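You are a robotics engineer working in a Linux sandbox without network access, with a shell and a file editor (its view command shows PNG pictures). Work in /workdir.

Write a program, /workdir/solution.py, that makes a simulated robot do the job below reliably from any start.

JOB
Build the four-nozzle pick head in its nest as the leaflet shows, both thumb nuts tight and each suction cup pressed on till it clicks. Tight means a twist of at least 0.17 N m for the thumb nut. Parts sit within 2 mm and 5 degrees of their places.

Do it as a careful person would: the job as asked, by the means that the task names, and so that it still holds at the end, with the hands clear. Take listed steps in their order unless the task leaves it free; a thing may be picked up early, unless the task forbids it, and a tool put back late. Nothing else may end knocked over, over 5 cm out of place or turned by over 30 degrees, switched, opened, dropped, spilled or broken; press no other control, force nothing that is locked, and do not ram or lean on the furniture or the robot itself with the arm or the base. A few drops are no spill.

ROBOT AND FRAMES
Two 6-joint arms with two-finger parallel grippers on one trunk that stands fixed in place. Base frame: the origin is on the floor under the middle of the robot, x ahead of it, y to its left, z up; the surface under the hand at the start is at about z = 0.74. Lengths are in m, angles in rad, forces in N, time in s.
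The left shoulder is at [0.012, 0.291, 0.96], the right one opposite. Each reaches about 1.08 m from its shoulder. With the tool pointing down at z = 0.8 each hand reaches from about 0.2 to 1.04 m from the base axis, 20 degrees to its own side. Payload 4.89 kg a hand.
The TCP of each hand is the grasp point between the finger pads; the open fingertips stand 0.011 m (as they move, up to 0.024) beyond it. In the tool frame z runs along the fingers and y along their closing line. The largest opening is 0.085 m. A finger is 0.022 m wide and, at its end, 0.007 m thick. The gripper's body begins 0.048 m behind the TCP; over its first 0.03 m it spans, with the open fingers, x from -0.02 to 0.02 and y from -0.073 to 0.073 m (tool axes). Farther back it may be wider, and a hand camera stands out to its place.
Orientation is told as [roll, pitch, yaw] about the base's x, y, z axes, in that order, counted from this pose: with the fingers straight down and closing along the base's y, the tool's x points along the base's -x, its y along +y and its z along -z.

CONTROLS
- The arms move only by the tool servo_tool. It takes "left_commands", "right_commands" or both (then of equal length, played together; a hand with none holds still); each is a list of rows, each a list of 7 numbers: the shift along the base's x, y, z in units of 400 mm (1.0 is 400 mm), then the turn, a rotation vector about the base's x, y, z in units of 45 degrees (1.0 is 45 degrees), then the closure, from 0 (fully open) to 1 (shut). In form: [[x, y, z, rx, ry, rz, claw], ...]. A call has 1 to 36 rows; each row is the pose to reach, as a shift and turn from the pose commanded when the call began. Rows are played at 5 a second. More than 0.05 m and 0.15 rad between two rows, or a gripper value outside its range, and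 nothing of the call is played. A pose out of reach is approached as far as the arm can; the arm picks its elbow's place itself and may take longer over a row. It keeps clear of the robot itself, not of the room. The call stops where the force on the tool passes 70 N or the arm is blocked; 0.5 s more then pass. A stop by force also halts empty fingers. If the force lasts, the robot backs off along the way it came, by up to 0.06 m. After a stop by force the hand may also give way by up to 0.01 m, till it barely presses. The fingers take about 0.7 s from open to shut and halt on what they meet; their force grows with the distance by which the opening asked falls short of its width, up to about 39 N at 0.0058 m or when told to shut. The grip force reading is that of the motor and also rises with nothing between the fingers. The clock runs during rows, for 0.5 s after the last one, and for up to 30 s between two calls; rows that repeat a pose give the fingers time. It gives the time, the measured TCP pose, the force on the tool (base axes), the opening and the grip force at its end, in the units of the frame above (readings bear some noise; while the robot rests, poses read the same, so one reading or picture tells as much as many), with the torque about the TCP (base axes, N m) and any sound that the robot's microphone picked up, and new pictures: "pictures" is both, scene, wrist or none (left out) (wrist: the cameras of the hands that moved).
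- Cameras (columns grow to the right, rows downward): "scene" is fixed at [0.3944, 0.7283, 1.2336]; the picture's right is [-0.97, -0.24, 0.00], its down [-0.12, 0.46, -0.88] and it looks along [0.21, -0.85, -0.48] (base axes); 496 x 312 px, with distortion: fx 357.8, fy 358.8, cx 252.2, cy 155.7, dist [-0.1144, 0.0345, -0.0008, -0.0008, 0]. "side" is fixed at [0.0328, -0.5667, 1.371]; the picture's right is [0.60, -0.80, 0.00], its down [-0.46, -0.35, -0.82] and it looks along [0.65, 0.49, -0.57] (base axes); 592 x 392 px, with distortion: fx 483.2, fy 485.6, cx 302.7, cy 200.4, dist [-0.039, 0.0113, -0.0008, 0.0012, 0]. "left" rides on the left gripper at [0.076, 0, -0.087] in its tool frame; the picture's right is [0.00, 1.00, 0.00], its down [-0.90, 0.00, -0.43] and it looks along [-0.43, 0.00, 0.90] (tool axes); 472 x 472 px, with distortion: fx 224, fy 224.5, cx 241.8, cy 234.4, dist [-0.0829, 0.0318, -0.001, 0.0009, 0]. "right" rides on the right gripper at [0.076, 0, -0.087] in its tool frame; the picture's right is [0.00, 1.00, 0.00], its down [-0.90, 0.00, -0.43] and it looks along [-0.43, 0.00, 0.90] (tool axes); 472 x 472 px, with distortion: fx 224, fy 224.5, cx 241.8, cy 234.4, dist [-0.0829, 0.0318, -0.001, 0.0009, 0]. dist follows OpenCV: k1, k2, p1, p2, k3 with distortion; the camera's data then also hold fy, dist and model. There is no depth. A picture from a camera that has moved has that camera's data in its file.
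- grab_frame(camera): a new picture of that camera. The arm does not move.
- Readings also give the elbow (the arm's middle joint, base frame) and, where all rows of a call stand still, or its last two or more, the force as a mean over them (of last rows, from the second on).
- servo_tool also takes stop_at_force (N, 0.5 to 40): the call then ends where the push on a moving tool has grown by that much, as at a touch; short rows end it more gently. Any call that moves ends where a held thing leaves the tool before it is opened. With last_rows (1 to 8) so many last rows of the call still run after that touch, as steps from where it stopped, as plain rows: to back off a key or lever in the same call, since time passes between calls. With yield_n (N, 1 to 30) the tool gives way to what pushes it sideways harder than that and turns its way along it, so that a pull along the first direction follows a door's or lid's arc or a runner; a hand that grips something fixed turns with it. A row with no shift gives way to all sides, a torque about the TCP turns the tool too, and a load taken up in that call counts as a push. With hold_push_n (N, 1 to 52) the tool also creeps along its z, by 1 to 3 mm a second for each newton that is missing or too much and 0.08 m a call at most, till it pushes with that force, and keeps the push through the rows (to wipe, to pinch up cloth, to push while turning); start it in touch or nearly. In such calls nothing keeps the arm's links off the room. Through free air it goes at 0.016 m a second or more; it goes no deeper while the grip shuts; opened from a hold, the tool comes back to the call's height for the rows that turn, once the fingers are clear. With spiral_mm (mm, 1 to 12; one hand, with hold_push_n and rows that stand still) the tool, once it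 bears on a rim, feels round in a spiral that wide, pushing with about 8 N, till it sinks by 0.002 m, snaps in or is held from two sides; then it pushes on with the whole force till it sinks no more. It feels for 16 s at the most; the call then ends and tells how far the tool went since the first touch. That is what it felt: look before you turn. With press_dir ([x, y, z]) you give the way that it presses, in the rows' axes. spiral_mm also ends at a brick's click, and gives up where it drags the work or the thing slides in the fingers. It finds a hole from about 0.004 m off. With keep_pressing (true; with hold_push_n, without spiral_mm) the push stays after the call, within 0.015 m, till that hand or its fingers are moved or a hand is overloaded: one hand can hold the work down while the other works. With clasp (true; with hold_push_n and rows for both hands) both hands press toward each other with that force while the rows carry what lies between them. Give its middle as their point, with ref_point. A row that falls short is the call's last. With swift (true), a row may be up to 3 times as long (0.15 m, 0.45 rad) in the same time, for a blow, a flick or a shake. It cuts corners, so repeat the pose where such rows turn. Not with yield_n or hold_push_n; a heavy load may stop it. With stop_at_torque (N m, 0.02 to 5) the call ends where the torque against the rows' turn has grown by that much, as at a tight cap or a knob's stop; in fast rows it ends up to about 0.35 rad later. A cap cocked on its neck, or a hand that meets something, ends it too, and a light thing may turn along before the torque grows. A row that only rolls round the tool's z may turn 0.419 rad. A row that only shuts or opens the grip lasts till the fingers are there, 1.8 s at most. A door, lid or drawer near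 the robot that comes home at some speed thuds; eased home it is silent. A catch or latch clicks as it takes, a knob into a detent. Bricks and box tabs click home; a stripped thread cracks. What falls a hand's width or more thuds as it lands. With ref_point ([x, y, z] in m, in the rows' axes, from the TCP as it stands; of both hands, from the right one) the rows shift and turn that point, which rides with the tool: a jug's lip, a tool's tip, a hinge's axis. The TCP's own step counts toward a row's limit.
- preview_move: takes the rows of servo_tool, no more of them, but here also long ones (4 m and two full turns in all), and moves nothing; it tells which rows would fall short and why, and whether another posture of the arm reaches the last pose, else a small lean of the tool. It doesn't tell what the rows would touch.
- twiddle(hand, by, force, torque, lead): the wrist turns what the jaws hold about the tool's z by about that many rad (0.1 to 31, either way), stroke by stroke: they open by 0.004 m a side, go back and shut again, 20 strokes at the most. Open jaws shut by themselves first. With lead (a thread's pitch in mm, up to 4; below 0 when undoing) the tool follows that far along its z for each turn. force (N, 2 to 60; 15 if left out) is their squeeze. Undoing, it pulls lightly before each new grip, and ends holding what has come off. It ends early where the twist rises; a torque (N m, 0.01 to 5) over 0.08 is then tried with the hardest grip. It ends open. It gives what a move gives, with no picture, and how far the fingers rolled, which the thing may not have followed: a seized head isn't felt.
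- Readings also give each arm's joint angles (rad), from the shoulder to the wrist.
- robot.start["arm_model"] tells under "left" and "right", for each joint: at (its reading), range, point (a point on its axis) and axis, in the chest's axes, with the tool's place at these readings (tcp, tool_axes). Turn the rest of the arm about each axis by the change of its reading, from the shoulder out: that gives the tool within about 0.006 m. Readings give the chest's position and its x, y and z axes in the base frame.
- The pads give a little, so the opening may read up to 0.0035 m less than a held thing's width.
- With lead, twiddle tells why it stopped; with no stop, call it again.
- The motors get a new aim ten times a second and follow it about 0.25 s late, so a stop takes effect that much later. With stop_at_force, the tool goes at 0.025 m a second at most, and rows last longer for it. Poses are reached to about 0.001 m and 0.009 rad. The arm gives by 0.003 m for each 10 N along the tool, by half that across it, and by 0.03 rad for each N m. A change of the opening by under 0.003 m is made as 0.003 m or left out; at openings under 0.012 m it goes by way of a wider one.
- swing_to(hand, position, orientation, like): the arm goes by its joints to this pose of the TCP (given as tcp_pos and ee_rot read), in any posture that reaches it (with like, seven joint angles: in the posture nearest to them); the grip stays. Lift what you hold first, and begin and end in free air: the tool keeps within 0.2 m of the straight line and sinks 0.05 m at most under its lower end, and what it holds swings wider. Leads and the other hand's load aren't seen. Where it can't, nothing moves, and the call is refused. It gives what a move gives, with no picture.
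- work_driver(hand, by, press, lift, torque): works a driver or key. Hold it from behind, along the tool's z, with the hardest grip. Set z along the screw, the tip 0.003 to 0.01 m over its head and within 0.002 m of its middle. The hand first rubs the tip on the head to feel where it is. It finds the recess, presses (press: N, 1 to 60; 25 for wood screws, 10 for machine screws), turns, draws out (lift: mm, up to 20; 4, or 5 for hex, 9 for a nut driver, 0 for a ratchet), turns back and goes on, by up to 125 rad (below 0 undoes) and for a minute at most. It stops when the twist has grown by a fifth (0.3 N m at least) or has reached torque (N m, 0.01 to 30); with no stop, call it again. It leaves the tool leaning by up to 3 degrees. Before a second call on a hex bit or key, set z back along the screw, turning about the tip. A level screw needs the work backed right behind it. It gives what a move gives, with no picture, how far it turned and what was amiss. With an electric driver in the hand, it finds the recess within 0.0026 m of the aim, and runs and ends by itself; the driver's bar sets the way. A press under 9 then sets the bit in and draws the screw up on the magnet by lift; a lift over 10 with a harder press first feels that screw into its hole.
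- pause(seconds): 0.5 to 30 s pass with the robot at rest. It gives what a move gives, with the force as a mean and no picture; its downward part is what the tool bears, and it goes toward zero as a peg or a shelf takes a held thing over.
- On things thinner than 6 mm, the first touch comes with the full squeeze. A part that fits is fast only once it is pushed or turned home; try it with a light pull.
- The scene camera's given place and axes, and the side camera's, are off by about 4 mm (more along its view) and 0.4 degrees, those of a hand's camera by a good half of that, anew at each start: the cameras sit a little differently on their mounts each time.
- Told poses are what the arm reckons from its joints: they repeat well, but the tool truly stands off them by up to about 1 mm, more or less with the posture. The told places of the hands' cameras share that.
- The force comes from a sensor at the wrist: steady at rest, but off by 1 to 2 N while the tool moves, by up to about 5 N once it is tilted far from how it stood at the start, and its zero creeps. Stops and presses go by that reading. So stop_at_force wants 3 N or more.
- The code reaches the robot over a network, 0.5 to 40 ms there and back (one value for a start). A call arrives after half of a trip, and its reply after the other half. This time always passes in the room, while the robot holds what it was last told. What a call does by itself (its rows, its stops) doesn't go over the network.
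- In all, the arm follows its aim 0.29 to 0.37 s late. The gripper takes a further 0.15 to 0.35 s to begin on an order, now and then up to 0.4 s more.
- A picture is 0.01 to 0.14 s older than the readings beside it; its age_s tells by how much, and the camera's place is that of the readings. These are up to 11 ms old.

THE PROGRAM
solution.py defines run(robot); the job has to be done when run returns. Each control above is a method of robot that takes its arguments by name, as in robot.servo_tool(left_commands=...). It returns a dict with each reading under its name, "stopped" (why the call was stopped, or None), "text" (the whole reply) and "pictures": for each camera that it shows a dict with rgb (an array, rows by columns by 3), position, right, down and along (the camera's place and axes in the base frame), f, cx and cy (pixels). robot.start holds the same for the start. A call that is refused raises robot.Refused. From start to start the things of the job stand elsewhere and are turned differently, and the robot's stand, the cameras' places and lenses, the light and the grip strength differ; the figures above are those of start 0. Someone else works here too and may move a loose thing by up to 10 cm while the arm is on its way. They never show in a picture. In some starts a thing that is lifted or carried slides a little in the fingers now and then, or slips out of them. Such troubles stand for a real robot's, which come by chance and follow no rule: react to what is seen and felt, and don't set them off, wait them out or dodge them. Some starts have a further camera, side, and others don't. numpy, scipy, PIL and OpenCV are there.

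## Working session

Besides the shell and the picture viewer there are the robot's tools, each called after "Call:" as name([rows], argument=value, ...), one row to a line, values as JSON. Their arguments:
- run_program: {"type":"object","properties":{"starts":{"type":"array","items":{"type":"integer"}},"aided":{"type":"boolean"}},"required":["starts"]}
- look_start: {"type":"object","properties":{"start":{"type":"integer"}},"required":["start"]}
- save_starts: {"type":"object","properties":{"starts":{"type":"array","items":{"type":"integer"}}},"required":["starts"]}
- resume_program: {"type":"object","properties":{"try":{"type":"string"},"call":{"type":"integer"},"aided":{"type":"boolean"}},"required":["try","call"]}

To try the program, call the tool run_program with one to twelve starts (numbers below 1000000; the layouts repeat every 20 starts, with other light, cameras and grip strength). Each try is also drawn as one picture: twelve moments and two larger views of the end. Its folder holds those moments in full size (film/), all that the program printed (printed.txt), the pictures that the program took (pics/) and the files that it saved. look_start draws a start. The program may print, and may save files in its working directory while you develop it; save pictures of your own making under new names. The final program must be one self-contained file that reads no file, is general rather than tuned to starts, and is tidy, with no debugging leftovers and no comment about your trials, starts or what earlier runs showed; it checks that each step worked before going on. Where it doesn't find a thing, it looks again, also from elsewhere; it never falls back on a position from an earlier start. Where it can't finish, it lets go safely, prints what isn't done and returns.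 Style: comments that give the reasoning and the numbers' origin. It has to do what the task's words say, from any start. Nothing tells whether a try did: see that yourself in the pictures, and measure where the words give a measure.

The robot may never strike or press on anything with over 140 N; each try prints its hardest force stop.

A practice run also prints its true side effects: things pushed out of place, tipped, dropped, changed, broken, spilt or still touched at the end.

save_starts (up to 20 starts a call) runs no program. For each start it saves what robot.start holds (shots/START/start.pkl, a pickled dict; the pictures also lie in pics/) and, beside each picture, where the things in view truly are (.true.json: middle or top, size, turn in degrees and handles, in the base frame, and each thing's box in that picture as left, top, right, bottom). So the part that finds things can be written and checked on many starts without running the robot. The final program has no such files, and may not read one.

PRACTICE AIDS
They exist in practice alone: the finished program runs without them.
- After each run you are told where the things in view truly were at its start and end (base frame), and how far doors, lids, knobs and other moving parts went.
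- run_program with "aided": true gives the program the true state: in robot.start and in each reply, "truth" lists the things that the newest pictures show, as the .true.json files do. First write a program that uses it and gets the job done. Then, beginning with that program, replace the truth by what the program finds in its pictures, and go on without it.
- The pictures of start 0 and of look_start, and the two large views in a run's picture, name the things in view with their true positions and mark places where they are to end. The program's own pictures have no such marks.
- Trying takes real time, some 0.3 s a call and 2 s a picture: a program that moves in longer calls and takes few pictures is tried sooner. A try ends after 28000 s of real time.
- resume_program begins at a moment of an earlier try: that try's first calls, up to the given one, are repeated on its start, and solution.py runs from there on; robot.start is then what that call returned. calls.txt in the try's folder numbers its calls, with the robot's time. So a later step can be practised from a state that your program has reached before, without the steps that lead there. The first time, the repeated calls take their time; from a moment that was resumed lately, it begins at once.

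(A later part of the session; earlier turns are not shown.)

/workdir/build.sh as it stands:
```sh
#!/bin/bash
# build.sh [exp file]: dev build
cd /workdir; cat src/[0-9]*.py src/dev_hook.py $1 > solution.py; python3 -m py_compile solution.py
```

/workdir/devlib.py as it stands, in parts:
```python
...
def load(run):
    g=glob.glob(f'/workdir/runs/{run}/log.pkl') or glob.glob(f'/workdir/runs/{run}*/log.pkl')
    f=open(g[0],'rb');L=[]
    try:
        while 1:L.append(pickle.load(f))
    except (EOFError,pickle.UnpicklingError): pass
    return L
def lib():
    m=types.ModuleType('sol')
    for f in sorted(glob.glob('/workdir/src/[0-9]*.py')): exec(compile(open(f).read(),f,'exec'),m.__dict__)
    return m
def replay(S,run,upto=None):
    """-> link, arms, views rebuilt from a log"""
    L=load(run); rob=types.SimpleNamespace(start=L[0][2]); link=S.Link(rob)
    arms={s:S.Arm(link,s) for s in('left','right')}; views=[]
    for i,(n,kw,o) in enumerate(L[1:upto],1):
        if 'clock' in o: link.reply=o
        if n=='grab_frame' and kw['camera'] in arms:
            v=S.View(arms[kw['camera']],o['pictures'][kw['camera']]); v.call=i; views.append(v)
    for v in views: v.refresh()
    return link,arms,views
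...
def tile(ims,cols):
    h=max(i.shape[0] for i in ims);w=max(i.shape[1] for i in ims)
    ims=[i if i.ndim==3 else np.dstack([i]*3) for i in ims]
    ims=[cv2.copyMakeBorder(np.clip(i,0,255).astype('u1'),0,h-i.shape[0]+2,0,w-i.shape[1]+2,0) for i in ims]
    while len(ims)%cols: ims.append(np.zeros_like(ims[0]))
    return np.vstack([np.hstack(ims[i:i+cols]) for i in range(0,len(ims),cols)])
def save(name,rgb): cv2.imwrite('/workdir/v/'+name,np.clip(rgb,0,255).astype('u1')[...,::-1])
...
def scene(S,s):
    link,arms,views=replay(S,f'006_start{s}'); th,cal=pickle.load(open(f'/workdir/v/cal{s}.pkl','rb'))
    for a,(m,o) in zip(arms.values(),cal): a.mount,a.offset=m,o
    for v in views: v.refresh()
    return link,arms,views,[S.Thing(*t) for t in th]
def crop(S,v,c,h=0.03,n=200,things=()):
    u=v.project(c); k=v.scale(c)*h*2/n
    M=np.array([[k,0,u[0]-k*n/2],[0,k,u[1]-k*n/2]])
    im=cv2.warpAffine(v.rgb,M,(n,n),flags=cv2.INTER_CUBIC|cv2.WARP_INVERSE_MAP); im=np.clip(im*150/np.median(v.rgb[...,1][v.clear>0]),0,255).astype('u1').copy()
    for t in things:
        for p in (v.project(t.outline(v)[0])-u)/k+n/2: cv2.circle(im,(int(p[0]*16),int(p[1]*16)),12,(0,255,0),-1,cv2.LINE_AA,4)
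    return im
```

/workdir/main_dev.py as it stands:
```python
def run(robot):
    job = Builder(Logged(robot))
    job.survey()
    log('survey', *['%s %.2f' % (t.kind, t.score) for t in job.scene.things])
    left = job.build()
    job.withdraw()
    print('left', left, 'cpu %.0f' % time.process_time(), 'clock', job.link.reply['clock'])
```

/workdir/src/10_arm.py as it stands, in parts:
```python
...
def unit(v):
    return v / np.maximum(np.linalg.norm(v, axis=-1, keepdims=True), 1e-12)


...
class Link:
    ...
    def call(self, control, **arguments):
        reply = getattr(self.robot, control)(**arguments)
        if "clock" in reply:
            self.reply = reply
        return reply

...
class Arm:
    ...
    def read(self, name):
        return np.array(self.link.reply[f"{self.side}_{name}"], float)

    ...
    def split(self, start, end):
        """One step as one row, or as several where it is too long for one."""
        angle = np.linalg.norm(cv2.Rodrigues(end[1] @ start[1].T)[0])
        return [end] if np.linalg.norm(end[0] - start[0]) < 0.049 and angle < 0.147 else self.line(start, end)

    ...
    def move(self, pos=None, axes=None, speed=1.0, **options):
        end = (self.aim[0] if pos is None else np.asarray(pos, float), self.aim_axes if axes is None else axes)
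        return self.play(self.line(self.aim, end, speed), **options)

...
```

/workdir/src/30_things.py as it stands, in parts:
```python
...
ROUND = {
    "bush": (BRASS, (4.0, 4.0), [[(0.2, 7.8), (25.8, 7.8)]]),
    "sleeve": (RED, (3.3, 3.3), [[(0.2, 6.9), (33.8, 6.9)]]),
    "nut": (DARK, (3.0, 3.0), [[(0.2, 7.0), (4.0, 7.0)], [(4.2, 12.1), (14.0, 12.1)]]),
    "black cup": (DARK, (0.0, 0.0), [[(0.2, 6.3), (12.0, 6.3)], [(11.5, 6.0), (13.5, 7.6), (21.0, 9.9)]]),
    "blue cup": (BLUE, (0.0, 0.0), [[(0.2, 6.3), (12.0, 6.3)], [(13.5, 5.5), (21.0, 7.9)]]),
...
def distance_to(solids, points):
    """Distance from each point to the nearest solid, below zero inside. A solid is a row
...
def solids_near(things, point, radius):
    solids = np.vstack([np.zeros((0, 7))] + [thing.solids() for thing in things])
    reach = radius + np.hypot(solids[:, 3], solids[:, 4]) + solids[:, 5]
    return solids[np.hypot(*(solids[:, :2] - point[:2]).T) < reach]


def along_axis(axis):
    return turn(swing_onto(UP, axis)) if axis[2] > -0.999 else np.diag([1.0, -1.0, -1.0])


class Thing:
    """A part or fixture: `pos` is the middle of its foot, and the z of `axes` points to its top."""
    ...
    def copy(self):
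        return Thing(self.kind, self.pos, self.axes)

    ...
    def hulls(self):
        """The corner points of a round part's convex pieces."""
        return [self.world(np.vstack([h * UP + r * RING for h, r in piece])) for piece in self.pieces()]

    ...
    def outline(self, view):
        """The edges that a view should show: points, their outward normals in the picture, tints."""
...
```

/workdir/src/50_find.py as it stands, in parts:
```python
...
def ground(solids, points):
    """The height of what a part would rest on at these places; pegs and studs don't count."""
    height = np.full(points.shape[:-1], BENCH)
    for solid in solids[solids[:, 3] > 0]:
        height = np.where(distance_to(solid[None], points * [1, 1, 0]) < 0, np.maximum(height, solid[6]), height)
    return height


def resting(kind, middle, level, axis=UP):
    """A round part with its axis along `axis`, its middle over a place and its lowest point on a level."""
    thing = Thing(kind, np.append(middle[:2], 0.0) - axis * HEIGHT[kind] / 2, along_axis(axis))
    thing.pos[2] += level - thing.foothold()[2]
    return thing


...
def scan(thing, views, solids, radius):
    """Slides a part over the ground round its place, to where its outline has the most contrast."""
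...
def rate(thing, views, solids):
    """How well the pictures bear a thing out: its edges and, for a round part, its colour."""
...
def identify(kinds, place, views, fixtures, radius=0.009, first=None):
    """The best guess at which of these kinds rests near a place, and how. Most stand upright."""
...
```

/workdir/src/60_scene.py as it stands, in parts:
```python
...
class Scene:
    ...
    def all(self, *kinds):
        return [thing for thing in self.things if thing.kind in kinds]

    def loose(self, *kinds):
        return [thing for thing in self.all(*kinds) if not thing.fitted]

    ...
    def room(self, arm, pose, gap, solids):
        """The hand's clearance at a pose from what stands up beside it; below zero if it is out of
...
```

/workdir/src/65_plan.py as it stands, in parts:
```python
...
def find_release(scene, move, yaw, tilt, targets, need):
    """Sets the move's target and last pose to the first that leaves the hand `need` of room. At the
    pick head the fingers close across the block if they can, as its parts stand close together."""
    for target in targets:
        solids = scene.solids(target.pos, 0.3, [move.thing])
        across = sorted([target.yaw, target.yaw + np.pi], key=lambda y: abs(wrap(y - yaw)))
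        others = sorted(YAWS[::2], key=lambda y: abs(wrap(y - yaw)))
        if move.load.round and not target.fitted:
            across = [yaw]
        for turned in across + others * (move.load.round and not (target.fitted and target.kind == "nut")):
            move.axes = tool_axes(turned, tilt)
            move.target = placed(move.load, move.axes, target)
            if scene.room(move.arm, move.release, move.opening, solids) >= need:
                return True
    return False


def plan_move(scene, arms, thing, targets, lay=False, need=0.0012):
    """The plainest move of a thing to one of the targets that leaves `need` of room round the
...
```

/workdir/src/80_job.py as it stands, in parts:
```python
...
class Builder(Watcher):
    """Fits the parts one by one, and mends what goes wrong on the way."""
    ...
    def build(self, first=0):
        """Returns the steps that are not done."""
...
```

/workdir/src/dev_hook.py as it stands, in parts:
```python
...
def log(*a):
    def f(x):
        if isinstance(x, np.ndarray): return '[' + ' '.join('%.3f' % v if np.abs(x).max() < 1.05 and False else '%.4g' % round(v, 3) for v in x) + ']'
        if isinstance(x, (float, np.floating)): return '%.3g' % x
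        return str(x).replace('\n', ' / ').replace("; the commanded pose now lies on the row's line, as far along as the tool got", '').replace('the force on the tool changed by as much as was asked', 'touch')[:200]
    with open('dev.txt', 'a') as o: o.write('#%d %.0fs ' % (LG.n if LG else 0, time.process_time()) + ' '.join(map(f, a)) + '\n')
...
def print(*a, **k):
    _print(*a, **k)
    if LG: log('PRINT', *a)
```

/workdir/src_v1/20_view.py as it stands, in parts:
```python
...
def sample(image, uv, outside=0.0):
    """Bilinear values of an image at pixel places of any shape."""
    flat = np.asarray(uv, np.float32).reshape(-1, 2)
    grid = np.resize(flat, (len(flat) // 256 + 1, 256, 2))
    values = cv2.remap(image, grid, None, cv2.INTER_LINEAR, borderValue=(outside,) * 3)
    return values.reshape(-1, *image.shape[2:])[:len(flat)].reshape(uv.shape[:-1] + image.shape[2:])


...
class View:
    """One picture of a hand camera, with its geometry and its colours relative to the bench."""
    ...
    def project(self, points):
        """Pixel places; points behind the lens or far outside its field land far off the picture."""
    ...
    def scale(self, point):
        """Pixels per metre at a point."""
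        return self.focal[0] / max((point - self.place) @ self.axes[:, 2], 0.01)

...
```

```bash
cd /workdir; cat > ed.py <<'EOF'
def sub(f,a,b,n=1):
    f='/workdir/src/'+f if '/' not in f else f
    s=open(f).read(); assert s.count(a)>=1,(f,a); open(f,'w').write(s.replace(a,b,n))
EOF
python3 - <<'EOF'
from ed import sub
sub('65_plan.py','''            if scene.room(move.arm, move.release, move.opening, solids) >= need:
                return True''','''            # A part is only laid down where, and so turned that, it can be stood up next.
            if scene.room(move.arm, move.release, move.opening, solids) >= need and (
                    move.target.upright or plan_move(scene, [move.arm], move.target, [target], need=0.004)):
                return True''')
EOF
python3 t8.py 0 1 3 & python3 t8.py 4 15; wait
```

```text
4 21 12+3s [] *bus:l blo:l bus:l bus:l bus:l *bus:l(-47>47) bus:r sha:l sha:l sha:l sha:l sle:r sle:r bar:l nut:r nut:r bla:r bla:r blu:r *blu:r(1>-1 lay w16) *blu:r(-45>45) blu:r
15 21 9+2s [] blo:l bus:l bus:l bus:l *bus:r(0>0 lay w16) *bus:r(45>-45) bus:r sha:l sha:l sha:l sha:l sle:l sle:r bar:r nut:r *nut:l(23>-23) nut:r bla:r bla:r blu:r *blu:r(35>-51) blu:l
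0 21 7+2s [] *bus:r(0>0 lay w26) *bus:l(-46>46) blo:r bus:r bus:l bus:l *bus:r(37>-53) bus:l sha:l sha:l sha:l sha:l sle:r sle:r bar:r nut:r nut:r bla:r bla:r blu:r blu:r!
1 21 8+3s [] *bla:l blo:l bus:l bus:l *bus:l(-1>1 lay w16) *bus:l(-45>45) bus:l *bus:r(-45>45) bus:r sha:l sha:l sha:l sha:l sle:l sle:r bar:l nut:l nut:r bla:l bla:r blu:r *blu:r(1>-1 lay w16) *blu:r(-45>45) blu:r
3 21 5+2s [] blo:l bus:l bus:l bus:l *bus:r(-9>-7 lay w16) *bus:r(-45>45) bus:r sha:l sha:l sha:l sha:l sle:r *sle:l(-2>2 lay w14) *sle:r(45>-45) sle:r *bla:r bar:r nut:l nut:r bla:r bla:r blu:r blu:r
```

```bash
cd /workdir; ./build.sh main_dev.py
```

```text
(no output)
```

Call:
run_program(starts=[0,1,9,15], aided=true)

```text
start 0: the program ran to its end; ended at 826 s after 361 calls; force stops 0; side effects: none; picture: runs/013_start0/film.png
truly, at the start (base frame, m): manifold block middle [0.701, -0.218, 0.777], turned 92.0 degrees; guide bush middle [0.446, -0.06, 0.761], turned -105.0 degrees; nozzle shaft middle [0.706, 0.21, 0.777], turned -83.0 degrees; guide bush middle [0.601, -0.132, 0.758], turned -90.0 degrees; nozzle shaft middle [0.711, 0.168, 0.777], turned -83.0 degrees; guide bush middle [0.659, 0.308, 0.753], turned -163.0 degrees; nozzle shaft middle [0.716, 0.127, 0.777], turned -83.0 degrees; guide bush middle [0.602, -0.026, 0.758], turned -88.0 degrees; nozzle shaft middle [0.721, 0.085, 0.777], turned -83.0 degrees; spacer sleeve middle [0.457, -0.209, 0.757], turned -48.0 degrees; spacer sleeve middle [0.737, -0.082, 0.757], turned -39.0 degrees; keeper bar middle [0.43, -0.07, 0.744], turned -145.0 degrees; suction cup middle [0.592, -0.223, 0.76], turned -5.0 degrees; suction cup middle [0.527, -0.23, 0.751], turned 167.0 degrees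; suction cup middle [0.76, -0.214, 0.751], turned 105.0 degrees; suction cup middle [0.751, -0.16, 0.751], turned 62.0 degrees
truly, at the end (base frame, m): manifold block middle [0.605, -0.06, 0.787], turned 90.0 degrees; guide bush middle [0.605, -0.021, 0.773], turned -104.0 degrees; nozzle shaft middle [0.605, -0.099, 0.797], turned -82.0 degrees; guide bush middle [0.605, -0.099, 0.773], turned -124.0 degrees; nozzle shaft middle [0.605, -0.073, 0.797], turned -82.0 degrees; guide bush middle [0.605, -0.073, 0.773], turned -163.0 degrees; nozzle shaft middle [0.605, -0.047, 0.797], turned -82.0 degrees; guide bush middle [0.605, -0.047, 0.773], turned -35.0 degrees; nozzle shaft middle [0.605, -0.021, 0.797], turned -80.0 degrees; spacer sleeve middle [0.605, -0.136, 0.791], turned -48.0 degrees; spacer sleeve middle [0.605, 0.016, 0.791], turned -39.0 degrees; keeper bar middle [0.605, -0.06, 0.812], turned -90.0 degrees; suction cup middle [0.605, -0.021, 0.831], turned -5.0 degrees; suction cup middle [0.605, -0.099, 0.831], turned 167.0 degrees; suction cup middle [0.605, -0.073, 0.831], turned 105.0 degrees; suction cup middle [0.605, -0.047, 0.831], turned 62.0 degrees
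left [] cpu 23 clock 825.5

start 1: the program ran to its end; ended at 970 s after 480 calls; force stops 0; side effects: none; picture: runs/013_start1/film.png
truly, at the start (base frame, m): manifold block middle [0.722, 0.112, 0.777], turned 68.0 degrees; guide bush middle [0.537, 0.278, 0.753], turned -136.0 degrees; nozzle shaft middle [0.631, 0.335, 0.777], turned -90.0 degrees; guide bush middle [0.651, 0.089, 0.748], turned -93.0 degrees; nozzle shaft middle [0.631, 0.293, 0.777], turned -90.0 degrees; guide bush middle [0.437, 0.116, 0.753], turned 54.0 degrees; nozzle shaft middle [0.631, 0.251, 0.777], turned -90.0 degrees; guide bush middle [0.612, -0.172, 0.758], turned 131.0 degrees; nozzle shaft middle [0.631, 0.209, 0.777], turned -90.0 degrees; spacer sleeve middle [0.537, 0.13, 0.757], turned -152.0 degrees; spacer sleeve middle [0.378, -0.116, 0.757], turned 22.0 degrees; keeper bar middle [0.511, 0.268, 0.744], turned 79.0 degrees; suction cup middle [0.608, 0.048, 0.761], turned -169.0 degrees; suction cup middle [0.532, -0.055, 0.751], turned 46.0 degrees; suction cup middle [0.425, 0.015, 0.751], turned -61.0 degrees; suction cup middle [0.661, -0.153, 0.747], turned -76.0 degrees
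truly, at the end (base frame, m): manifold block middle [0.605, 0.04, 0.787], turned 90.0 degrees; guide bush middle [0.605, 0.053, 0.773], turned -60.0 degrees; nozzle shaft middle [0.605, 0.001, 0.797], turned -90.0 degrees; guide bush middle [0.605, 0.027, 0.773], turned 111.0 degrees; nozzle shaft middle [0.605, 0.027, 0.797], turned -90.0 degrees; guide bush middle [0.605, 0.079, 0.773], turned 54.0 degrees; nozzle shaft middle [0.605, 0.053, 0.797], turned -90.0 degrees; guide bush middle [0.605, 0.001, 0.773], turned 166.0 degrees; nozzle shaft middle [0.605, 0.079, 0.797], turned -90.0 degrees; spacer sleeve middle [0.605, 0.117, 0.791], turned -152.0 degrees; spacer sleeve middle [0.606, -0.036, 0.791], turned -174.0 degrees; keeper bar middle [0.605, 0.04, 0.812], turned 90.0 degrees; suction cup middle [0.605, 0.027, 0.831], turned -168.0 degrees; suction cup middle [0.605, 0.053, 0.831], turned 76.0 degrees; suction cup middle [0.605, 0.079, 0.831], turned -62.0 degrees; suction cup middle [0.605, 0.001, 0.831], turned -163.0 degrees
the left hand was stopped: stopped in row 8 (left hand): the held thing left the tool; the commanded pose is now the measured one; trying again
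the right hand was stopped: stopped in row 5 (right hand): the held thing left the tool; the commanded pose is now the measured one; trying again
left [] cpu 30 clock 970.4

start 9: the program ran to its end; ended at 818 s after 361 calls; force stops 0; side effects: none; picture: runs/013_start9/film.png
truly, at the start (base frame, m): manifold block middle [0.758, 0.034, 0.777], turned -89.0 degrees; guide bush middle [0.501, 0.052, 0.753], turned 84.0 degrees; nozzle shaft middle [0.716, 0.333, 0.777], turned -93.0 degrees; guide bush middle [0.514, 0.314, 0.753], turned 60.0 degrees; nozzle shaft middle [0.713, 0.291, 0.777], turned -93.0 degrees; guide bush middle [0.745, 0.258, 0.753], turned 127.0 degrees; nozzle shaft middle [0.711, 0.249, 0.777], turned -93.0 degrees; guide bush middle [0.564, 0.416, 0.753], turned -12.0 degrees; nozzle shaft middle [0.709, 0.207, 0.777], turned -93.0 degrees; spacer sleeve middle [0.69, -0.232, 0.757], turned -9.0 degrees; spacer sleeve middle [0.693, -0.047, 0.757], turned -22.0 degrees; keeper bar middle [0.44, 0.129, 0.744], turned 97.0 degrees; suction cup middle [0.768, -0.332, 0.751], turned -50.0 degrees; suction cup middle [0.667, 0.144, 0.751], turned 173.0 degrees; suction cup middle [0.479, -0.128, 0.751], turned -86.0 degrees; suction cup middle [0.516, 0.089, 0.751], turned -117.0 degrees
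truly, at the end (base frame, m): manifold block middle [0.605, 0.04, 0.787], turned -90.0 degrees; guide bush middle [0.605, 0.079, 0.773], turned 84.0 degrees; nozzle shaft middle [0.605, 0.027, 0.797], turned -93.0 degrees; guide bush middle [0.605, 0.027, 0.773], turned 61.0 degrees; nozzle shaft middle [0.605, 0.054, 0.797], turned -94.0 degrees; guide bush middle [0.605, 0.053, 0.773], turned 36.0 degrees; nozzle shaft middle [0.605, 0.08, 0.797], turned -94.0 degrees; guide bush middle [0.605, 0.001, 0.773], turned -8.0 degrees; nozzle shaft middle [0.605, 0.001, 0.797], turned -92.0 degrees; spacer sleeve middle [0.605, -0.036, 0.791], turned -9.0 degrees; spacer sleeve middle [0.606, 0.116, 0.791], turned -22.0 degrees; keeper bar middle [0.605, 0.041, 0.812], turned 90.0 degrees; suction cup middle [0.605, 0.027, 0.831], turned -48.0 degrees; suction cup middle [0.605, 0.001, 0.831], turned -171.0 degrees; suction cup middle [0.605, 0.08, 0.831], turned -85.0 degrees; suction cup middle [0.605, 0.054, 0.831], turned -116.0 degrees
the left hand was stopped: stopped in row 9 (left hand): the held thing left the tool; the commanded pose is now the measured one; trying again
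left [] cpu 22 clock 818.1

start 15: the program ran to its end; ended at 307 s after 211 calls; force stops 0; side effects: none; picture: runs/013_start15/film.png
truly, at the start (base frame, m): manifold block middle [0.747, 0.1, 0.777], turned -96.0 degrees; guide bush middle [0.622, 0.431, 0.753], turned 17.0 degrees; nozzle shaft middle [0.53, 0.372, 0.777], turned -62.0 degrees; guide bush middle [0.69, 0.201, 0.753], turned -160.0 degrees; nozzle shaft middle [0.55, 0.335, 0.777], turned -62.0 degrees; guide bush middle [0.424, -0.015, 0.753], turned -102.0 degrees; nozzle shaft middle [0.569, 0.298, 0.777], turned -62.0 degrees; guide bush middle [0.59, -0.087, 0.758], turned 5.0 degrees; nozzle shaft middle [0.589, 0.261, 0.777], turned -62.0 degrees; spacer sleeve middle [0.522, 0.084, 0.757], turned 21.0 degrees; spacer sleeve middle [0.488, -0.349, 0.757], turned 59.0 degrees; keeper bar middle [0.418, -0.092, 0.744], turned -122.0 degrees; suction cup middle [0.552, -0.302, 0.751], turned 162.0 degrees; suction cup middle [0.653, 0.015, 0.747], turned -87.0 degrees; suction cup middle [0.604, -0.145, 0.76], turned 159.0 degrees; suction cup middle [0.74, -0.08, 0.751], turned -145.0 degrees
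truly, at the end (base frame, m): manifold block middle [0.605, 0.04, 0.787], turned -90.0 degrees; guide bush middle [0.605, 0.027, 0.773], turned 17.0 degrees; nozzle shaft middle [0.53, 0.372, 0.777], turned -62.0 degrees; guide bush middle [0.605, 0.079, 0.773], turned -165.0 degrees; nozzle shaft middle [0.55, 0.335, 0.777], turned -62.0 degrees; guide bush middle [0.605, 0.053, 0.773], turned -100.0 degrees; nozzle shaft middle [0.569, 0.298, 0.777], turned -62.0 degrees; guide bush middle [0.59, -0.087, 0.758], turned 5.0 degrees; nozzle shaft middle [0.589, 0.261, 0.777], turned -62.0 degrees; spacer sleeve middle [0.522, 0.084, 0.757], turned 21.0 degrees; spacer sleeve middle [0.488, -0.349, 0.757], turned 59.0 degrees; keeper bar middle [0.418, -0.092, 0.744], turned -122.0 degrees; suction cup middle [0.552, -0.302, 0.751], turned 162.0 degrees; suction cup middle [0.653, 0.015, 0.747], turned -87.0 degrees; suction cup middle [0.604, -0.145, 0.76], turned 159.0 degrees; suction cup middle [0.74, -0.08, 0.751], turned -145.0 degrees
there is no way to take the bush; trying again
there is no way to take the bush; trying again
there is no way to take the bush; trying again
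there is no way to take the bush; trying again
there is no way to take the bush; trying again
there is no way to take the bush; trying again
there is no way to take the bush; trying again
there is no way to take the bush; trying again
there is no way to take the bush; trying again
left [('bush', np.float64(0.039), 0.01), ('shaft', np.float64(-0.039), 0.014), ('shaft', np.float64(-0.013), 0.014), ('shaft', np.float64(0.013), 0.014), ('shaft', np.float64(0.039), 0.014), ('sleeve', np.float64(-0.076), 0.024), ('sleeve', np.float64(0.076), 0.024), ('bar', 0.0, 0.058), ('nut', np.float64(-0.076), 0.066), ('nut', np.float64(0.076), 0.066), ('black cup', np.float64(-0.039), 0.0705), ('black cup', np.float64(0.013), 0.0705), ('blue cup', np.float64(-0.013), 0.0705), ('blue cup', np.float64(0.039), 0.0705)] cpu 64 clock 307.5
```

```bash
cd /workdir; cut -c1-170 runs/013_start1/dev.txt
```

```text
#49 14s survey nest 0.65 rack 0.97 shaft rack 0.89 block 0.92 bar 0.89 shaft 0.75 shaft 0.69 shaft 0.68 shaft 0.67 blue cup 0.92 nut 0.91 black cup 0.89 sleeve 0.88 nut 0
#49 14s ==== STEP 0 block 49
#49 14s ASIDE black cup [0.608 0.048 0.75] [0 0 1] -> [0.46 -0.075 0.74] [0 0 1]
#52 14s hover black cup left [0.237 0.129 0] 0.779
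#54 14s grip [-0.172 -0.007 0.591] 16
#57 14s lower [0.153 0.021 0.2] [-0.3 -0.3 0.1] stopped in row 1 (left hand): touch
#60 14s placed black cup [0.413 0.678 0] 0.97
#63 15s hover block left [0.164 0.004 0] 0.965
#65 15s grip [-0.333 0.196 -0.149] 33.9
#68 15s local [-0.087 0.228 0]
#70 15s lower [-0.505 -0.163 0.2] [-0.2 0.2 -3.1] stopped in row 1 (left hand): touch
#73 15s placed block [-0.217 0.073 0] 0.952
#73 15s ==== STEP 1 bush 73
#76 15s hover bush left [0.193 -0.174 0] 0.833
#78 15s grip [0.076 0.395 0.276] 15.7
#81 15s local [-0.376 -0.08 0]
#83 15s lower [-0.293 -0.194 -0] [0 -0.2 0.1] stopped in row 1 (left hand): touch
#86 15s placed bush [-0.39 0.072 0] 0.879
#86 15s ==== STEP 2 bush 86
#89 15s hover bush left [-0.079 0.02 0] 0.794
#91 15s grip [0.166 0.211 0.276] 16
#94 15s local [-0.156 0.137 0]
#96 15s lower [-0.028 -0.231 -0.3] [-0.6 0.1 1.2] stopped in row 1 (left hand): touch
#99 15s placed bush [0.051 -0.439 0] 0.898
#99 15s ==== STEP 3 bush 99
#105 16s inspect bush [0.664 0.088 0.747] [-0.998 0.056 0.038] 0.78
#105 16s ASIDE bush [0.638 0.089 0.748] [0.998 -0.056 -0.038] -> [0.449 0.113 0.748] [0.866 0.5 0]
#108 16s hover bush left [0.103 -0.134 0] 0.799
#110 16s grip [-0.088 0.103 0.176] 15.7
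#113 16s lower [-0.1 0.359 -1.002] [0.2 0.3 0.7] stopped in row 1 (left hand): touch
#116 16s placed bush [-0.143 0.204 0] 0.725
#120 17s inspect bush [0.449 0.113 0.748] [0.866 0.5 -0.002] 0.852
#120 17s ASIDE bush [0.449 0.113 0.748] [0.866 0.5 -0.002] -> [0.46 0.12 0.74] [0 0 1]
#123 17s hover bush left [-0.058 -0.008 0] 0.813
#125 17s grip [0.014 -0.283 -0.296] 15.7
#129 17s lower [0.048 -0.378 0.37] [-0.4 -0.7 -0.4] stopped in row 1 (left hand): touch
#132 17s placed bush [0.281 -0.077 0] 0.955
#135 17s hover bush left [0.002 -0.674 0] 0.827
#137 17s grip [0.098 -0.129 -0.124] 16
#139 17s PRINT the left hand was stopped: stopped in row 8 (left hand): the held thing left the tool; the commanded pose is now the measured one; trying again
#153 18s inspect bush [0.529 0.049 0.747] [-0.288 0.957 0.028] 0.713
#153 19s ASIDE bush [0.529 0.049 0.747] [-0.288 0.957 0.028] -> [0.464 0.108 0.748] [-0.288 0.958 0]
#156 19s hover bush left [0.457 0.152 0] 0.687
#158 19s grip [0.44 0.013 -0.098] 15.7
#161 19s lower [0.029 0.088 -0.005] [0.5 0.1 0.5] stopped in row 1 (left hand): touch
#164 19s placed bush [1.417 0.589 0] 0.703
#168 19s inspect bush [0.465 0.108 0.746] [-0.27 0.963 0.02] 0.816
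#168 19s ASIDE bush [0.465 0.108 0.746] [-0.27 0.963 0.02] -> [0.46 0.12 0.74] [-0 -0 1]
#171 20s hover bush left [-0.039 -0.016 0] 0.366
#173 20s grip [-0.607 0.082 0.025] 16
#176 20s lower [0.697 0.159 0.183] [-0.5 0.4 -1] stopped in row 1 (left hand): touch
#179 20s placed bush [1.35 -2.302 0] 0.622
#182 20s hover bush left [-0.174 0.433 0] 0.867
#184 20s grip [0.305 -0.11 0.276] 16
#187 20s local [-0.428 0.154 0]
#189 20s lower [0.029 -0.124 0.2] [-0.3 -0.1 0.7] stopped in row 1 (left hand): touch
#192 20s placed bush [-0.248 0.219 0] 0.871
#192 20s ==== STEP 4 bush 192
#197 21s inspect bush [0.602 -0.18 0.757] [0.746 0.666 0.005] 0.793
#197 21s ASIDE bush [0.622 -0.163 0.757] [-0.746 -0.666 -0.005] -> [0.475 -0.165 0.74] [0 -0 1]
#200 21s hover bush right [0.063 0.187 0] 0.66
#202 21s grip [0.308 0.194 0.129] 15.7
#206 21s lower [0.201 -0.218 -0.274] [2.3 0.4 0.1] stopped in row 1 (right hand): touch
#209 21s placed bush [1.18 0.656 0] 0.712
#212 21s hover bush right [-0.383 0.266 0] 0.749
#214 21s grip [-0.779 0.196 -0.319] 15.7
#217 21s local [-0.655 0.451 0]
#219 21s lower [0.179 -0.529 -0.2] [0.1 0.3 0.9] stopped in row 1 (right hand): touch
#222 21s placed bush [-0.415 -0.038 0] 0.757
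#222 21s ==== STEP 5 shaft 222
#227 22s hover shaft left [0.183 1.138 0] 0.533
#229 22s grip [0.35 -0.17 -0.745] 8
#232 22s local [-0.171 0.467 0]
#234 22s lower [0.002 -0.176 0.2] [0.6 0.1 0.7] stopped in row 1 (left hand): touch
#237 22s placed shaft [-0.623 -1.584 0] 0.765
#237 22s ==== STEP 6 shaft 237
#240 22s hover shaft left [0.119 0.394 0] 0.682
#242 22s grip [0.079 -0.495 0.155] 8
#245 22s local [-0.03 0.232 0]
#247 22s lower [-0.355 0.384 -0.1] [0.2 -0.4 -0.2] stopped in row 1 (left hand): touch
#250 22s placed shaft [-0.203 -0.717 0] 0.84
#250 22s ==== STEP 7 shaft 250
#253 22s hover shaft left [0.029 0.368 0] 0.669
#255 22s grip [0.285 -0.315 -0.045] 8
#258 22s local [0.097 0.184 0]
#260 22s lower [0.004 -0.248 -0] [-0.1 0.3 0.5] stopped in row 1 (left hand): touch
#263 22s placed shaft [-0.115 0.639 0] 0.699
#263 22s ==== STEP 8 shaft 263
#266 22s hover shaft left [0.07 0.333 0] 0.63
#268 22s grip [0.009 -0.164 0.055] 8
#271 23s local [-0.177 -0.058 0]
#273 23s lower [0.563 0.243 0] [0.2 -0.1 0.4] stopped in row 1 (left hand): touch
#276 23s placed shaft [0.167 -0.174 0] 0.712
#276 23s ==== STEP 9 sleeve 276
#279 23s hover sleeve left [0.493 -0.756 0] 0.877
#281 23s grip [-0.464 -0.194 -0.655] 14.1
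#284 23s local [-0.191 0.216 0]
#286 23s lower [0.443 -0.601 0.1] [-0.6 -0.1 0] stopped in row 2 (left hand): touch
#289 23s placed sleeve [0.185 -0.344 0] 0.675
#289 23s ==== STEP 10 sleeve 289
#293 23s hover sleeve right [0.295 -0.806 0] 0.927
#295 23s grip [0.072 0.655 0.55] 14.1
#297 23s PRINT the right hand was stopped: stopped in row 5 (right hand): the held thing left the tool; the commanded pose is now the measured one; trying again
#311 24s inspect sleeve [0.412 -0.11 0.747] [-0.983 -0.182 0.017] 0.88
#311 24s ASIDE sleeve [0.412 -0.11 0.747] [-0.983 -0.182 0.017] -> [0.4 -0.12 0.74] [0 -0 1]
#314 24s hover sleeve right [0.173 0.025 0] 0.874
#316 24s grip [-0.352 0.047 -0.488] 14.1
#320 24s lower [0.684 -0.138 0.033] [2.3 0.9 0.3] stopped in row 1 (right hand): touch
#323 24s placed sleeve [1.663 -0.518 0] 0.839
#326 24s hover sleeve right [-1.047 1.087 0] 0.908
#328 24s grip [0.203 -0.151 0.15] 14.1
#331 24s local [0.038 -0.11 0]
#333 24s lower [0.264 0.479 -0.1] [0.1 0.4 1.1] stopped in row 2 (right hand): touch
#336 25s placed sleeve [0.441 -0.444 0] 0.883
#336 25s ==== STEP 11 bar 336
#340 25s hover bar left [0.249 0.061 0] 0.928
#342 25s grip [0.251 -0.099 -0.305] 25.9
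#345 25s local [-0.501 -0.259 0]
#347 25s lower [0.31 0.23 2.8] [-0.8 -0.1 0.9] stopped in row 1 (left hand): touch
#350 25s placed bar [0.161 -0.07 0] 0.661
#350 25s ==== STEP 12 nut 350
#353 25s hover nut left [-0.39 0.291 0] 0.846
#355 25s grip [-0.41 -0.323 -0.496] 24.8
#358 25s local [0.018 0.306 0]
#360 25s touch [-0.166 0.238 6.7]
#361 25s twiddle [-0.566 0.038 4.9] 20 0.0376 fingers rolled: 20.001 / strokes: 7
#363 25s twiddle [0.134 0.138 3.9] 35.9 0.0376 fingers rolled: 15.882 / strokes: 6
#365 25s twiddle [0.334 0.438 4.9] 38.2 0.0376 fingers rolled: 2.269 / strokes: 3 / stopped: the twist at the wrist rose to the torque asked for
#368 25s placed nut [0.797 -0.086 0] 0.702
#368 25s ==== STEP 13 nut 368
#372 26s hover nut right [-0.139 -0.174 0] 0.954
#374 26s grip [-0.703 0.089 0.01] 24.3
#377 26s local [0.178 0.269 0]
#379 26s touch [-0.076 -0.539 6.3]
#380 26s twiddle [-0.076 -0.039 4.3] 16.4 0.0376 fingers rolled: 16.406 / strokes: 6
#382 26s twiddle [-0.976 -0.239 3.6] 32.1 0.0376 fingers rolled: 15.708 / strokes: 6
#384 26s twiddle [-0.176 0.261 4.9] 37.5 0.0371 fingers rolled: 5.341 / strokes: 4 / stopped: the twist at the wrist rose to the torque asked for
#387 26s placed nut [0.173 -0.091 0] 0.84
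#387 26s ==== STEP 14 black cup 387
#390 26s hover black cup right [-0.017 -0.184 0] 0.98
#392 26s grip [-0.107 0.061 0.196] 16.3
#395 26s local [-0.282 -0.271 0]
#397 26s touch [0.051 -0.272 8.2]
#398 26s press [0.051 0.728 -0] [-1.5 -0.2 17] False None
#402 26s placed black cup [-0.061 -0.101 0] 0.817
#402 26s ==== STEP 15 black cup 402
#405 27s hover black cup right [-0.325 -0.231 0] 0.983
#407 27s grip [0.214 0.338 0.596] 16
#410 27s local [0.28 0.354 0]
#412 27s touch [-0.541 0.026 7.3]
#413 27s press [0.159 0.626 0.1] [-4.6 -2.1 17.4] False None
#417 27s placed black cup [0.211 -0.163 0] 0.818
#417 27s ==== STEP 16 blue cup 417
#420 27s hover blue cup right [-0.329 -0.463 0] 0.956
#422 27s grip [0.042 -0.156 0.481] 14.4
#425 27s local [0.727 1.287 0]
#427 27s touch [0.527 -0.867 9.8]
#428 27s press [0.427 -0.667 0.3] [-2.4 -4.4 17.3] False None
#432 27s placed blue cup [-2.038 -0.534 0] 0.347
#432 27s ==== STEP 17 blue cup 432
#436 28s inspect blue cup [0.651 -0.156 0.748] [0.962 0.273 -0.002] 0.571
#436 29s ASIDE blue cup [0.651 -0.156 0.748] [0.962 0.273 -0.002] -> [0.496 -0.085 0.748] [0.866 -0.5 0]
#439 29s hover blue cup right [0.164 0.042 0] 0.685
#441 29s grip [0.033 0.074 -0.269] 14.7
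#444 29s lower [-0.242 0.388 -0.831] [0.2 0.2 1.1] stopped in row 1 (right hand): touch
#447 29s placed blue cup [-0.207 0.465 0] 0.88
#451 29s inspect blue cup [0.496 -0.084 0.748] [0.874 -0.484 0.046] 0.757
#451 30s ASIDE blue cup [0.496 -0.084 0.748] [0.874 -0.484 0.046] -> [0.505 -0.09 0.74] [0 -0 1]
#455 30s hover blue cup right [-0.007 -0.148 0] 0.528
#457 30s grip [-0.389 -0.106 0.33] 14.7
#460 30s lower [-0.861 0.134 -0.537] [-1.7 -0.2 2.6] stopped in row 1 (right hand): touch
#463 30s placed blue cup [1.138 -1.818 0] 0.875
#466 30s hover blue cup right [-0.773 -0.189 0] 0.962
#468 30s grip [0.554 0.225 -0.419] 14.4
#471 30s local [0.723 -0.197 0]
#473 30s touch [0.201 0.691 8.3]
#474 30s press [0.801 0.591 0.2] [-3.9 -1.7 18.3] False None
#478 30s placed blue cup [-1.802 0.197 0] 0.376
#480 30s PRINT left [] cpu 30 clock 970
```

View /workdir/runs/013_start0/film.png

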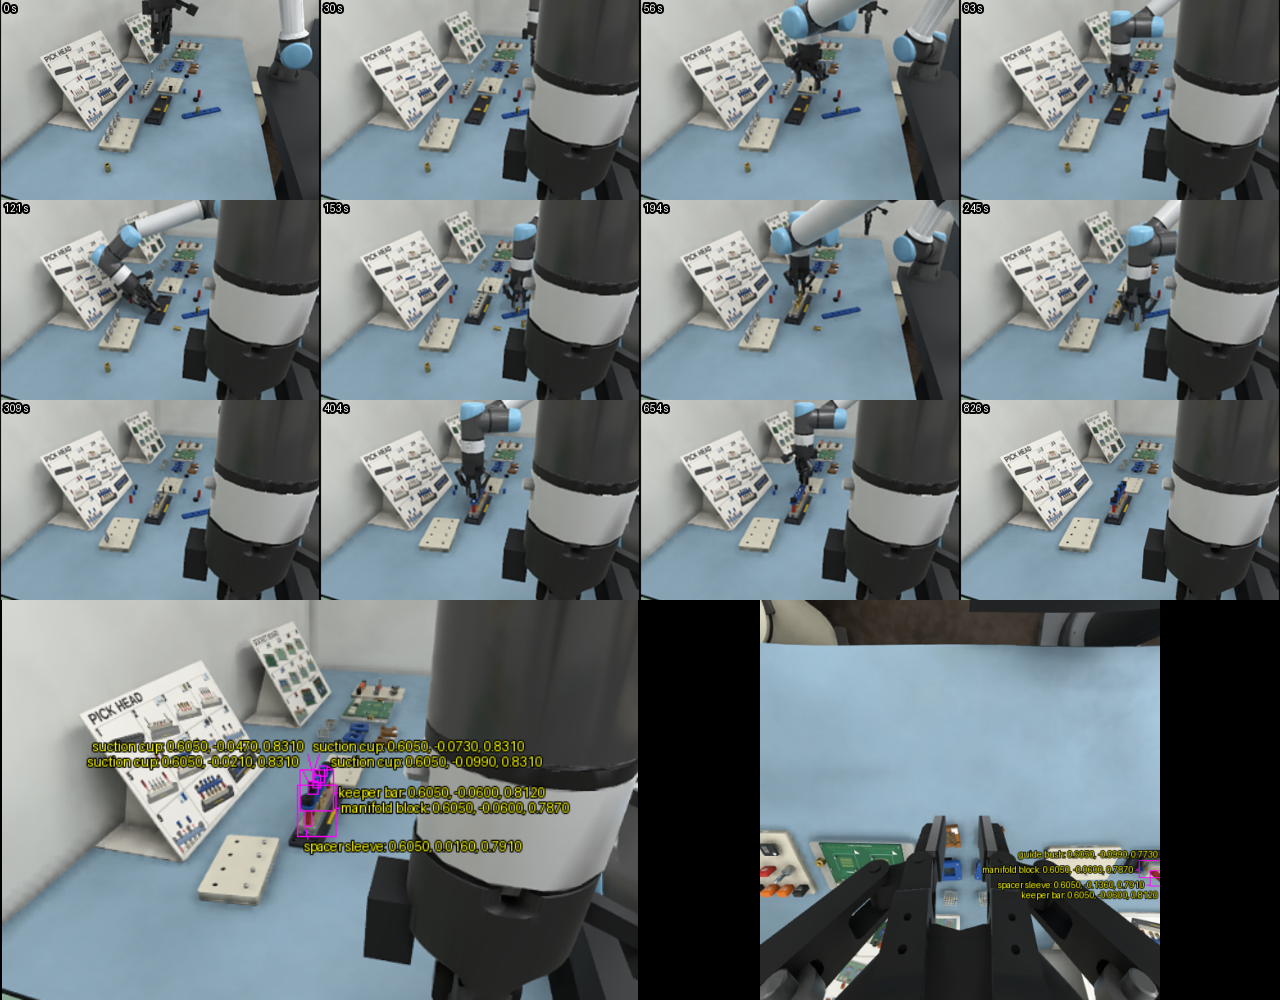

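```bash
cd /workdir; cut -c1-200 runs/013_start15/dev.txt | sed -n '1p;22,40p'
```

```text
#49 15s survey nest 0.58 rack 0.96 shaft rack 0.92 block 0.95 bar 0.96 shaft 0.73 shaft 0.70 shaft 0.72 shaft 0.73 black cup 0.96 black cup 0.95 blue cup 0.95 nut 0.94 nut 0.90 sleeve 0.90 sleeve 0.90
#90 16s ==== STEP 3 bush 90
#93 16s hover bush left [0.534 0.12 0] 0.86
#95 16s grip [0.001 0.401 -0.122] 15.9
#98 16s local [-0.086 -0.441 0]
#100 16s lower [0.295 0.308 -0.2] [-0.1 -0.2 1] stopped in row 1 (left hand): touch
#103 16s placed bush [0.196 -0.341 0] 0.823
#103 16s ==== STEP 4 bush 103
#108 16s inspect bush [0.59 -0.087 0.758] [0 0 1] 0
#138 20s inspect bush [0.538 -0.428 0.756] [0.061 0.986 -0.157] 0.71
#138 24s PRINT there is no way to take the bush; trying again
#146 29s PRINT there is no way to take the bush; trying again
#154 34s PRINT there is no way to take the bush; trying again
#162 40s PRINT there is no way to take the bush; trying again
#170 44s PRINT there is no way to take the bush; trying again
#178 48s PRINT there is no way to take the bush; trying again
#186 53s PRINT there is no way to take the bush; trying again
#198 55s inspect bush [0.512 -0.518 0.748] [-0.15 0.989 0.013] 0.73
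#198 58s PRINT there is no way to take the bush; trying again
#210 60s inspect bush [0.512 -0.518 0.747] [-0.145 0.988 0.049] 0.699
```

```bash
cd /workdir; cat > pv.py <<'EOF'
# pv.py run scale cols call...   -> v/a.png of pictures from a run's log
from devlib import *
import sys
L=load(sys.argv[1]); k=float(sys.argv[2]); ims=[]
calls=[]
for a in sys.argv[4:]:
    if '-' in a: lo,hi=map(int,a.split('-')); calls+=[c for c in range(lo,hi+1) if L[c][0]=='grab_frame']
    else: calls.append(int(a))
for c in calls:
    n,kw,o=L[c]; im=cv2.resize(o['pictures'][kw['camera']]['rgb'][::-1,::-1],None,fx=k,fy=k,interpolation=cv2.INTER_CUBIC).copy()
    cv2.putText(im,'%d %s'%(c,kw['camera']),(4,16),0,0.55,(255,255,0),1); ims.append(im)
save('a.png',tile(ims,int(sys.argv[3])))
EOF
python3 pv.py 013_start15 1.3 2 104-108 134-138; head -1 runs/013_start15/dev.txt
```

```text
#49 15s survey nest 0.58 rack 0.96 shaft rack 0.92 block 0.95 bar 0.96 shaft 0.73 shaft 0.70 shaft 0.72 shaft 0.73 black cup 0.96 black cup 0.95 blue cup 0.95 nut 0.94 nut 0.90 sleeve 0.90 sleeve 0.90 bush 0.89 bush 0.85 bush 0.84 bush 0.83 blue cup 0.73
```

View /workdir/v/a.png

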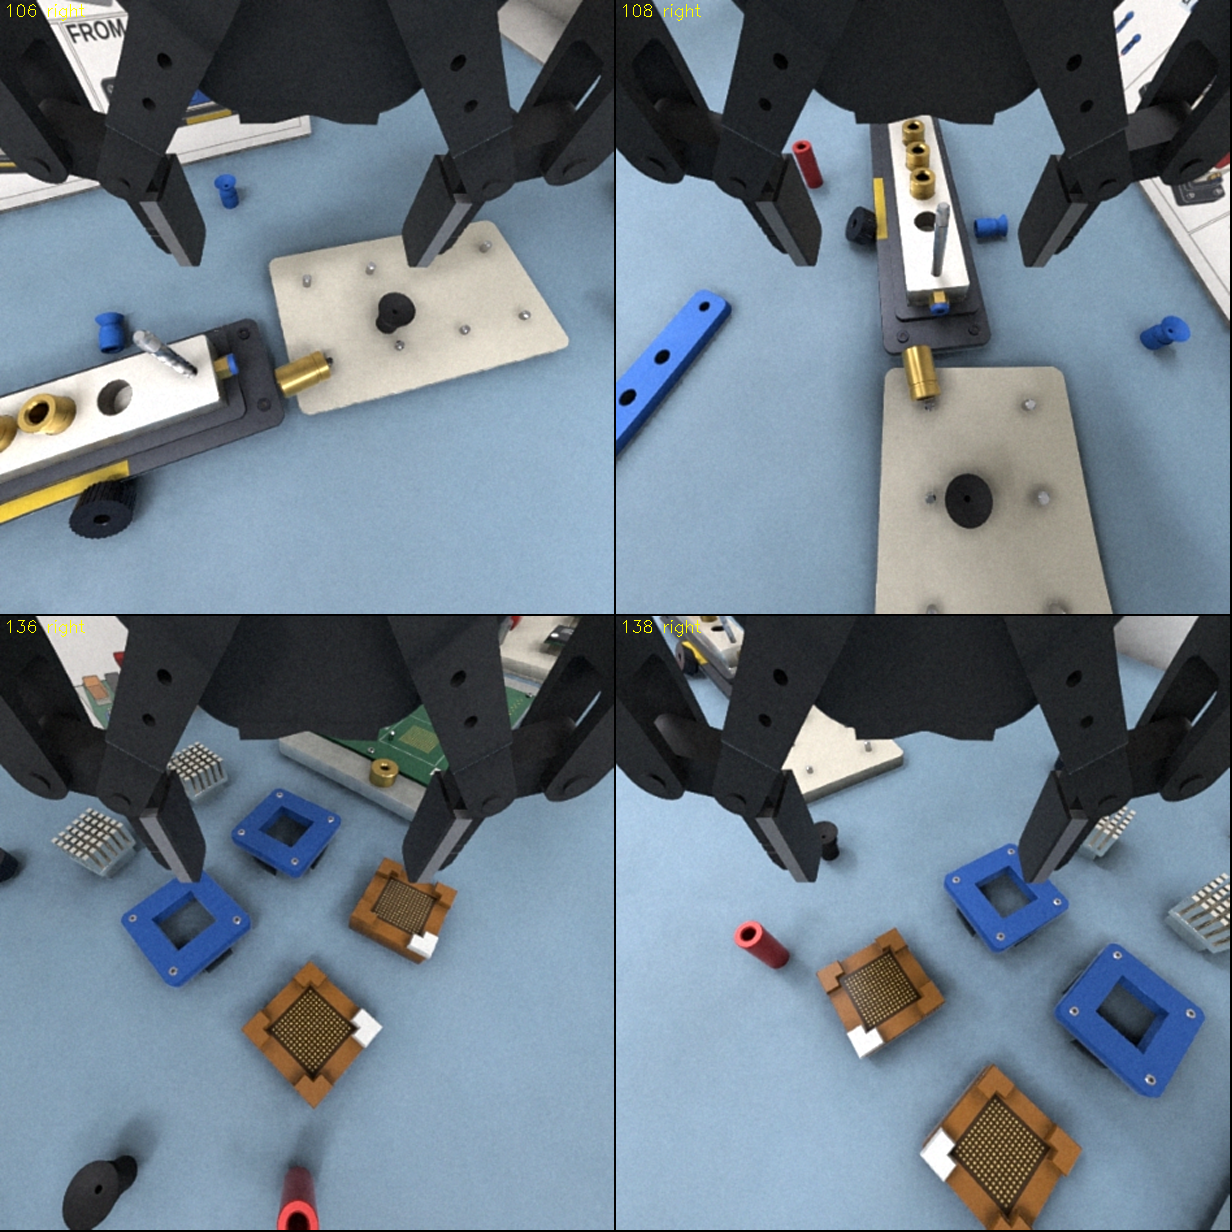

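```bash
cd /workdir; cat >> devlib.py <<'EOF'
def at(S,run,call):
    """job as it was at the last saved state before call, plus view(c) for the log's pictures"""
    L=load(run); d=glob.glob(f'/workdir/runs/{run}*')[0]
    n=max(k for k in (int(f.split('_')[-1][:-4]) for f in glob.glob(d+'/state_*.pkl')) if k<=call)
    st=pickle.load(open(f'{d}/state_{n}.pkl','rb')); S.log=lambda *a:None; S.keep=lambda j:0
    job=S.Builder(types.SimpleNamespace(start=L[0][2]))
    for a,x in zip(job.arms,st['arms']): a.__dict__.update(x)
    def mk(x):
        t=S.Thing(x['kind'],x['pos']); t.__dict__.update(x); return t
    job.area=st['area']; job.scene.things=[mk(x) for x in st['things']]; job.scene.leaflet=mk(st['leaflet']); job.scene.strange=st['strange']
    def view(c):
        k=c
        while 'clock' not in L[k][2]: k-=1
        job.link.reply=L[k][2]; cam=L[c][1]['camera']; v=S.View(job.arms[cam=='right'],L[c][2]['pictures'][cam]); v.call=c; return v
    def views(lo,hi): return [view(c) for c in range(lo,min(hi+1,len(L))) if L[c][0]=='grab_frame']
    return job,views,L
EOF
cat > t9.py <<'EOF'
from devlib import *
S=lib(); job,views,L=at(S,'013_start15',104); sc=job.scene
t=sc.loose('bush')[0]; vs=views(104,108); fx=[x for x in sc.things if not x.round]; sol=S.solids_near(fx,t.middle,0.1)
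print(t.pos,t.axis,t.score, S.rate(t,vs,sol), S.scan(S.resting('bush',t.middle,S.ground(sol,t.middle)),vs,sol,0.009).score)
def col(t,vs):
    for v in vs:
        p,n,ti=t.outline(v); k=(ti==S.ROUND[t.kind][0]).all(1)
        print('  in',np.median(S.sample(v.logs,(v.project(p)-n*0.002*v.scale(t.middle))[k]),0),'out',np.median(S.sample(v.logs,(v.project(p)+n*0.003*v.scale(t.middle))[k]),0))
col(t,vs)
u=S.Thing('bush',[0.538,-0.428,0.756],S.along_axis(S.unit(np.array([0.061,0.986,-0.157])))); vs=views(134,138); print(S.rate(u,vs,sol)); col(u,vs)
save('a.png',tile([crop(S,v,u.middle,0.04,300,[u]) for v in vs],2))
EOF
python3 t9.py
```

```text
[ 0.5911 -0.1003  0.7583] [-0.0835  0.9961 -0.0291] 0.8936903403127066 0.8069762646161639 0.3635812774546325
  in [-0.3261  0.3304 -0.6478] out [-0.0751  0.1921 -0.1772]
  in [-0.2934  0.3248 -0.6376] out [-0.4537  0.1839 -0.1639]
0.6400581716781872
  in [-0.5726  0.5761 -0.7663] out [-0.5367  0.2242 -0.1589]
  in [-0.7982  0.5541 -0.7389] out [-0.7348  0.1441 -0.1007]
```

```bash
cd /workdir; cat > t9.py <<'EOF'
from devlib import *
S=lib(); job,views,L=at(S,'013_start15',104); sc=job.scene
t=sc.loose('bush')[0]; vs=views(104,108); fx=[x for x in sc.things if not x.round]; sol=S.solids_near(fx,t.middle,0.1)
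r0=S.rate
def rate(t,v,s):
    r=r0(t,v,s); print(t.pos,t.axis,r,-S.distance_to(s,np.vstack(t.hulls())).min()); return r
S.rate=rate
f=S.identify(['bush'],t.middle,vs,fx,first=t); print(f.pos,f.score)
print([(x.kind,x.pos) for x in fx])
EOF
python3 t9.py
```

```text
[ 0.5897 -0.0815  0.74  ] [0. 0. 1.] 0.39942755687220854 0.007289917246762405
[ 0.5901 -0.0873  0.7579] 0.0
[('nest', array([0.6044, 0.0395, 0.74  ])), ('rack', array([ 0.6114, -0.1689,  0.74  ])), ('shaft rack', array([0.5361, 0.3035, 0.74  ])), ('bar', array([ 0.4171, -0.0927,  0.74  ])), ('block', array([0.6044, 0.0395, 0.75  ]))]
```

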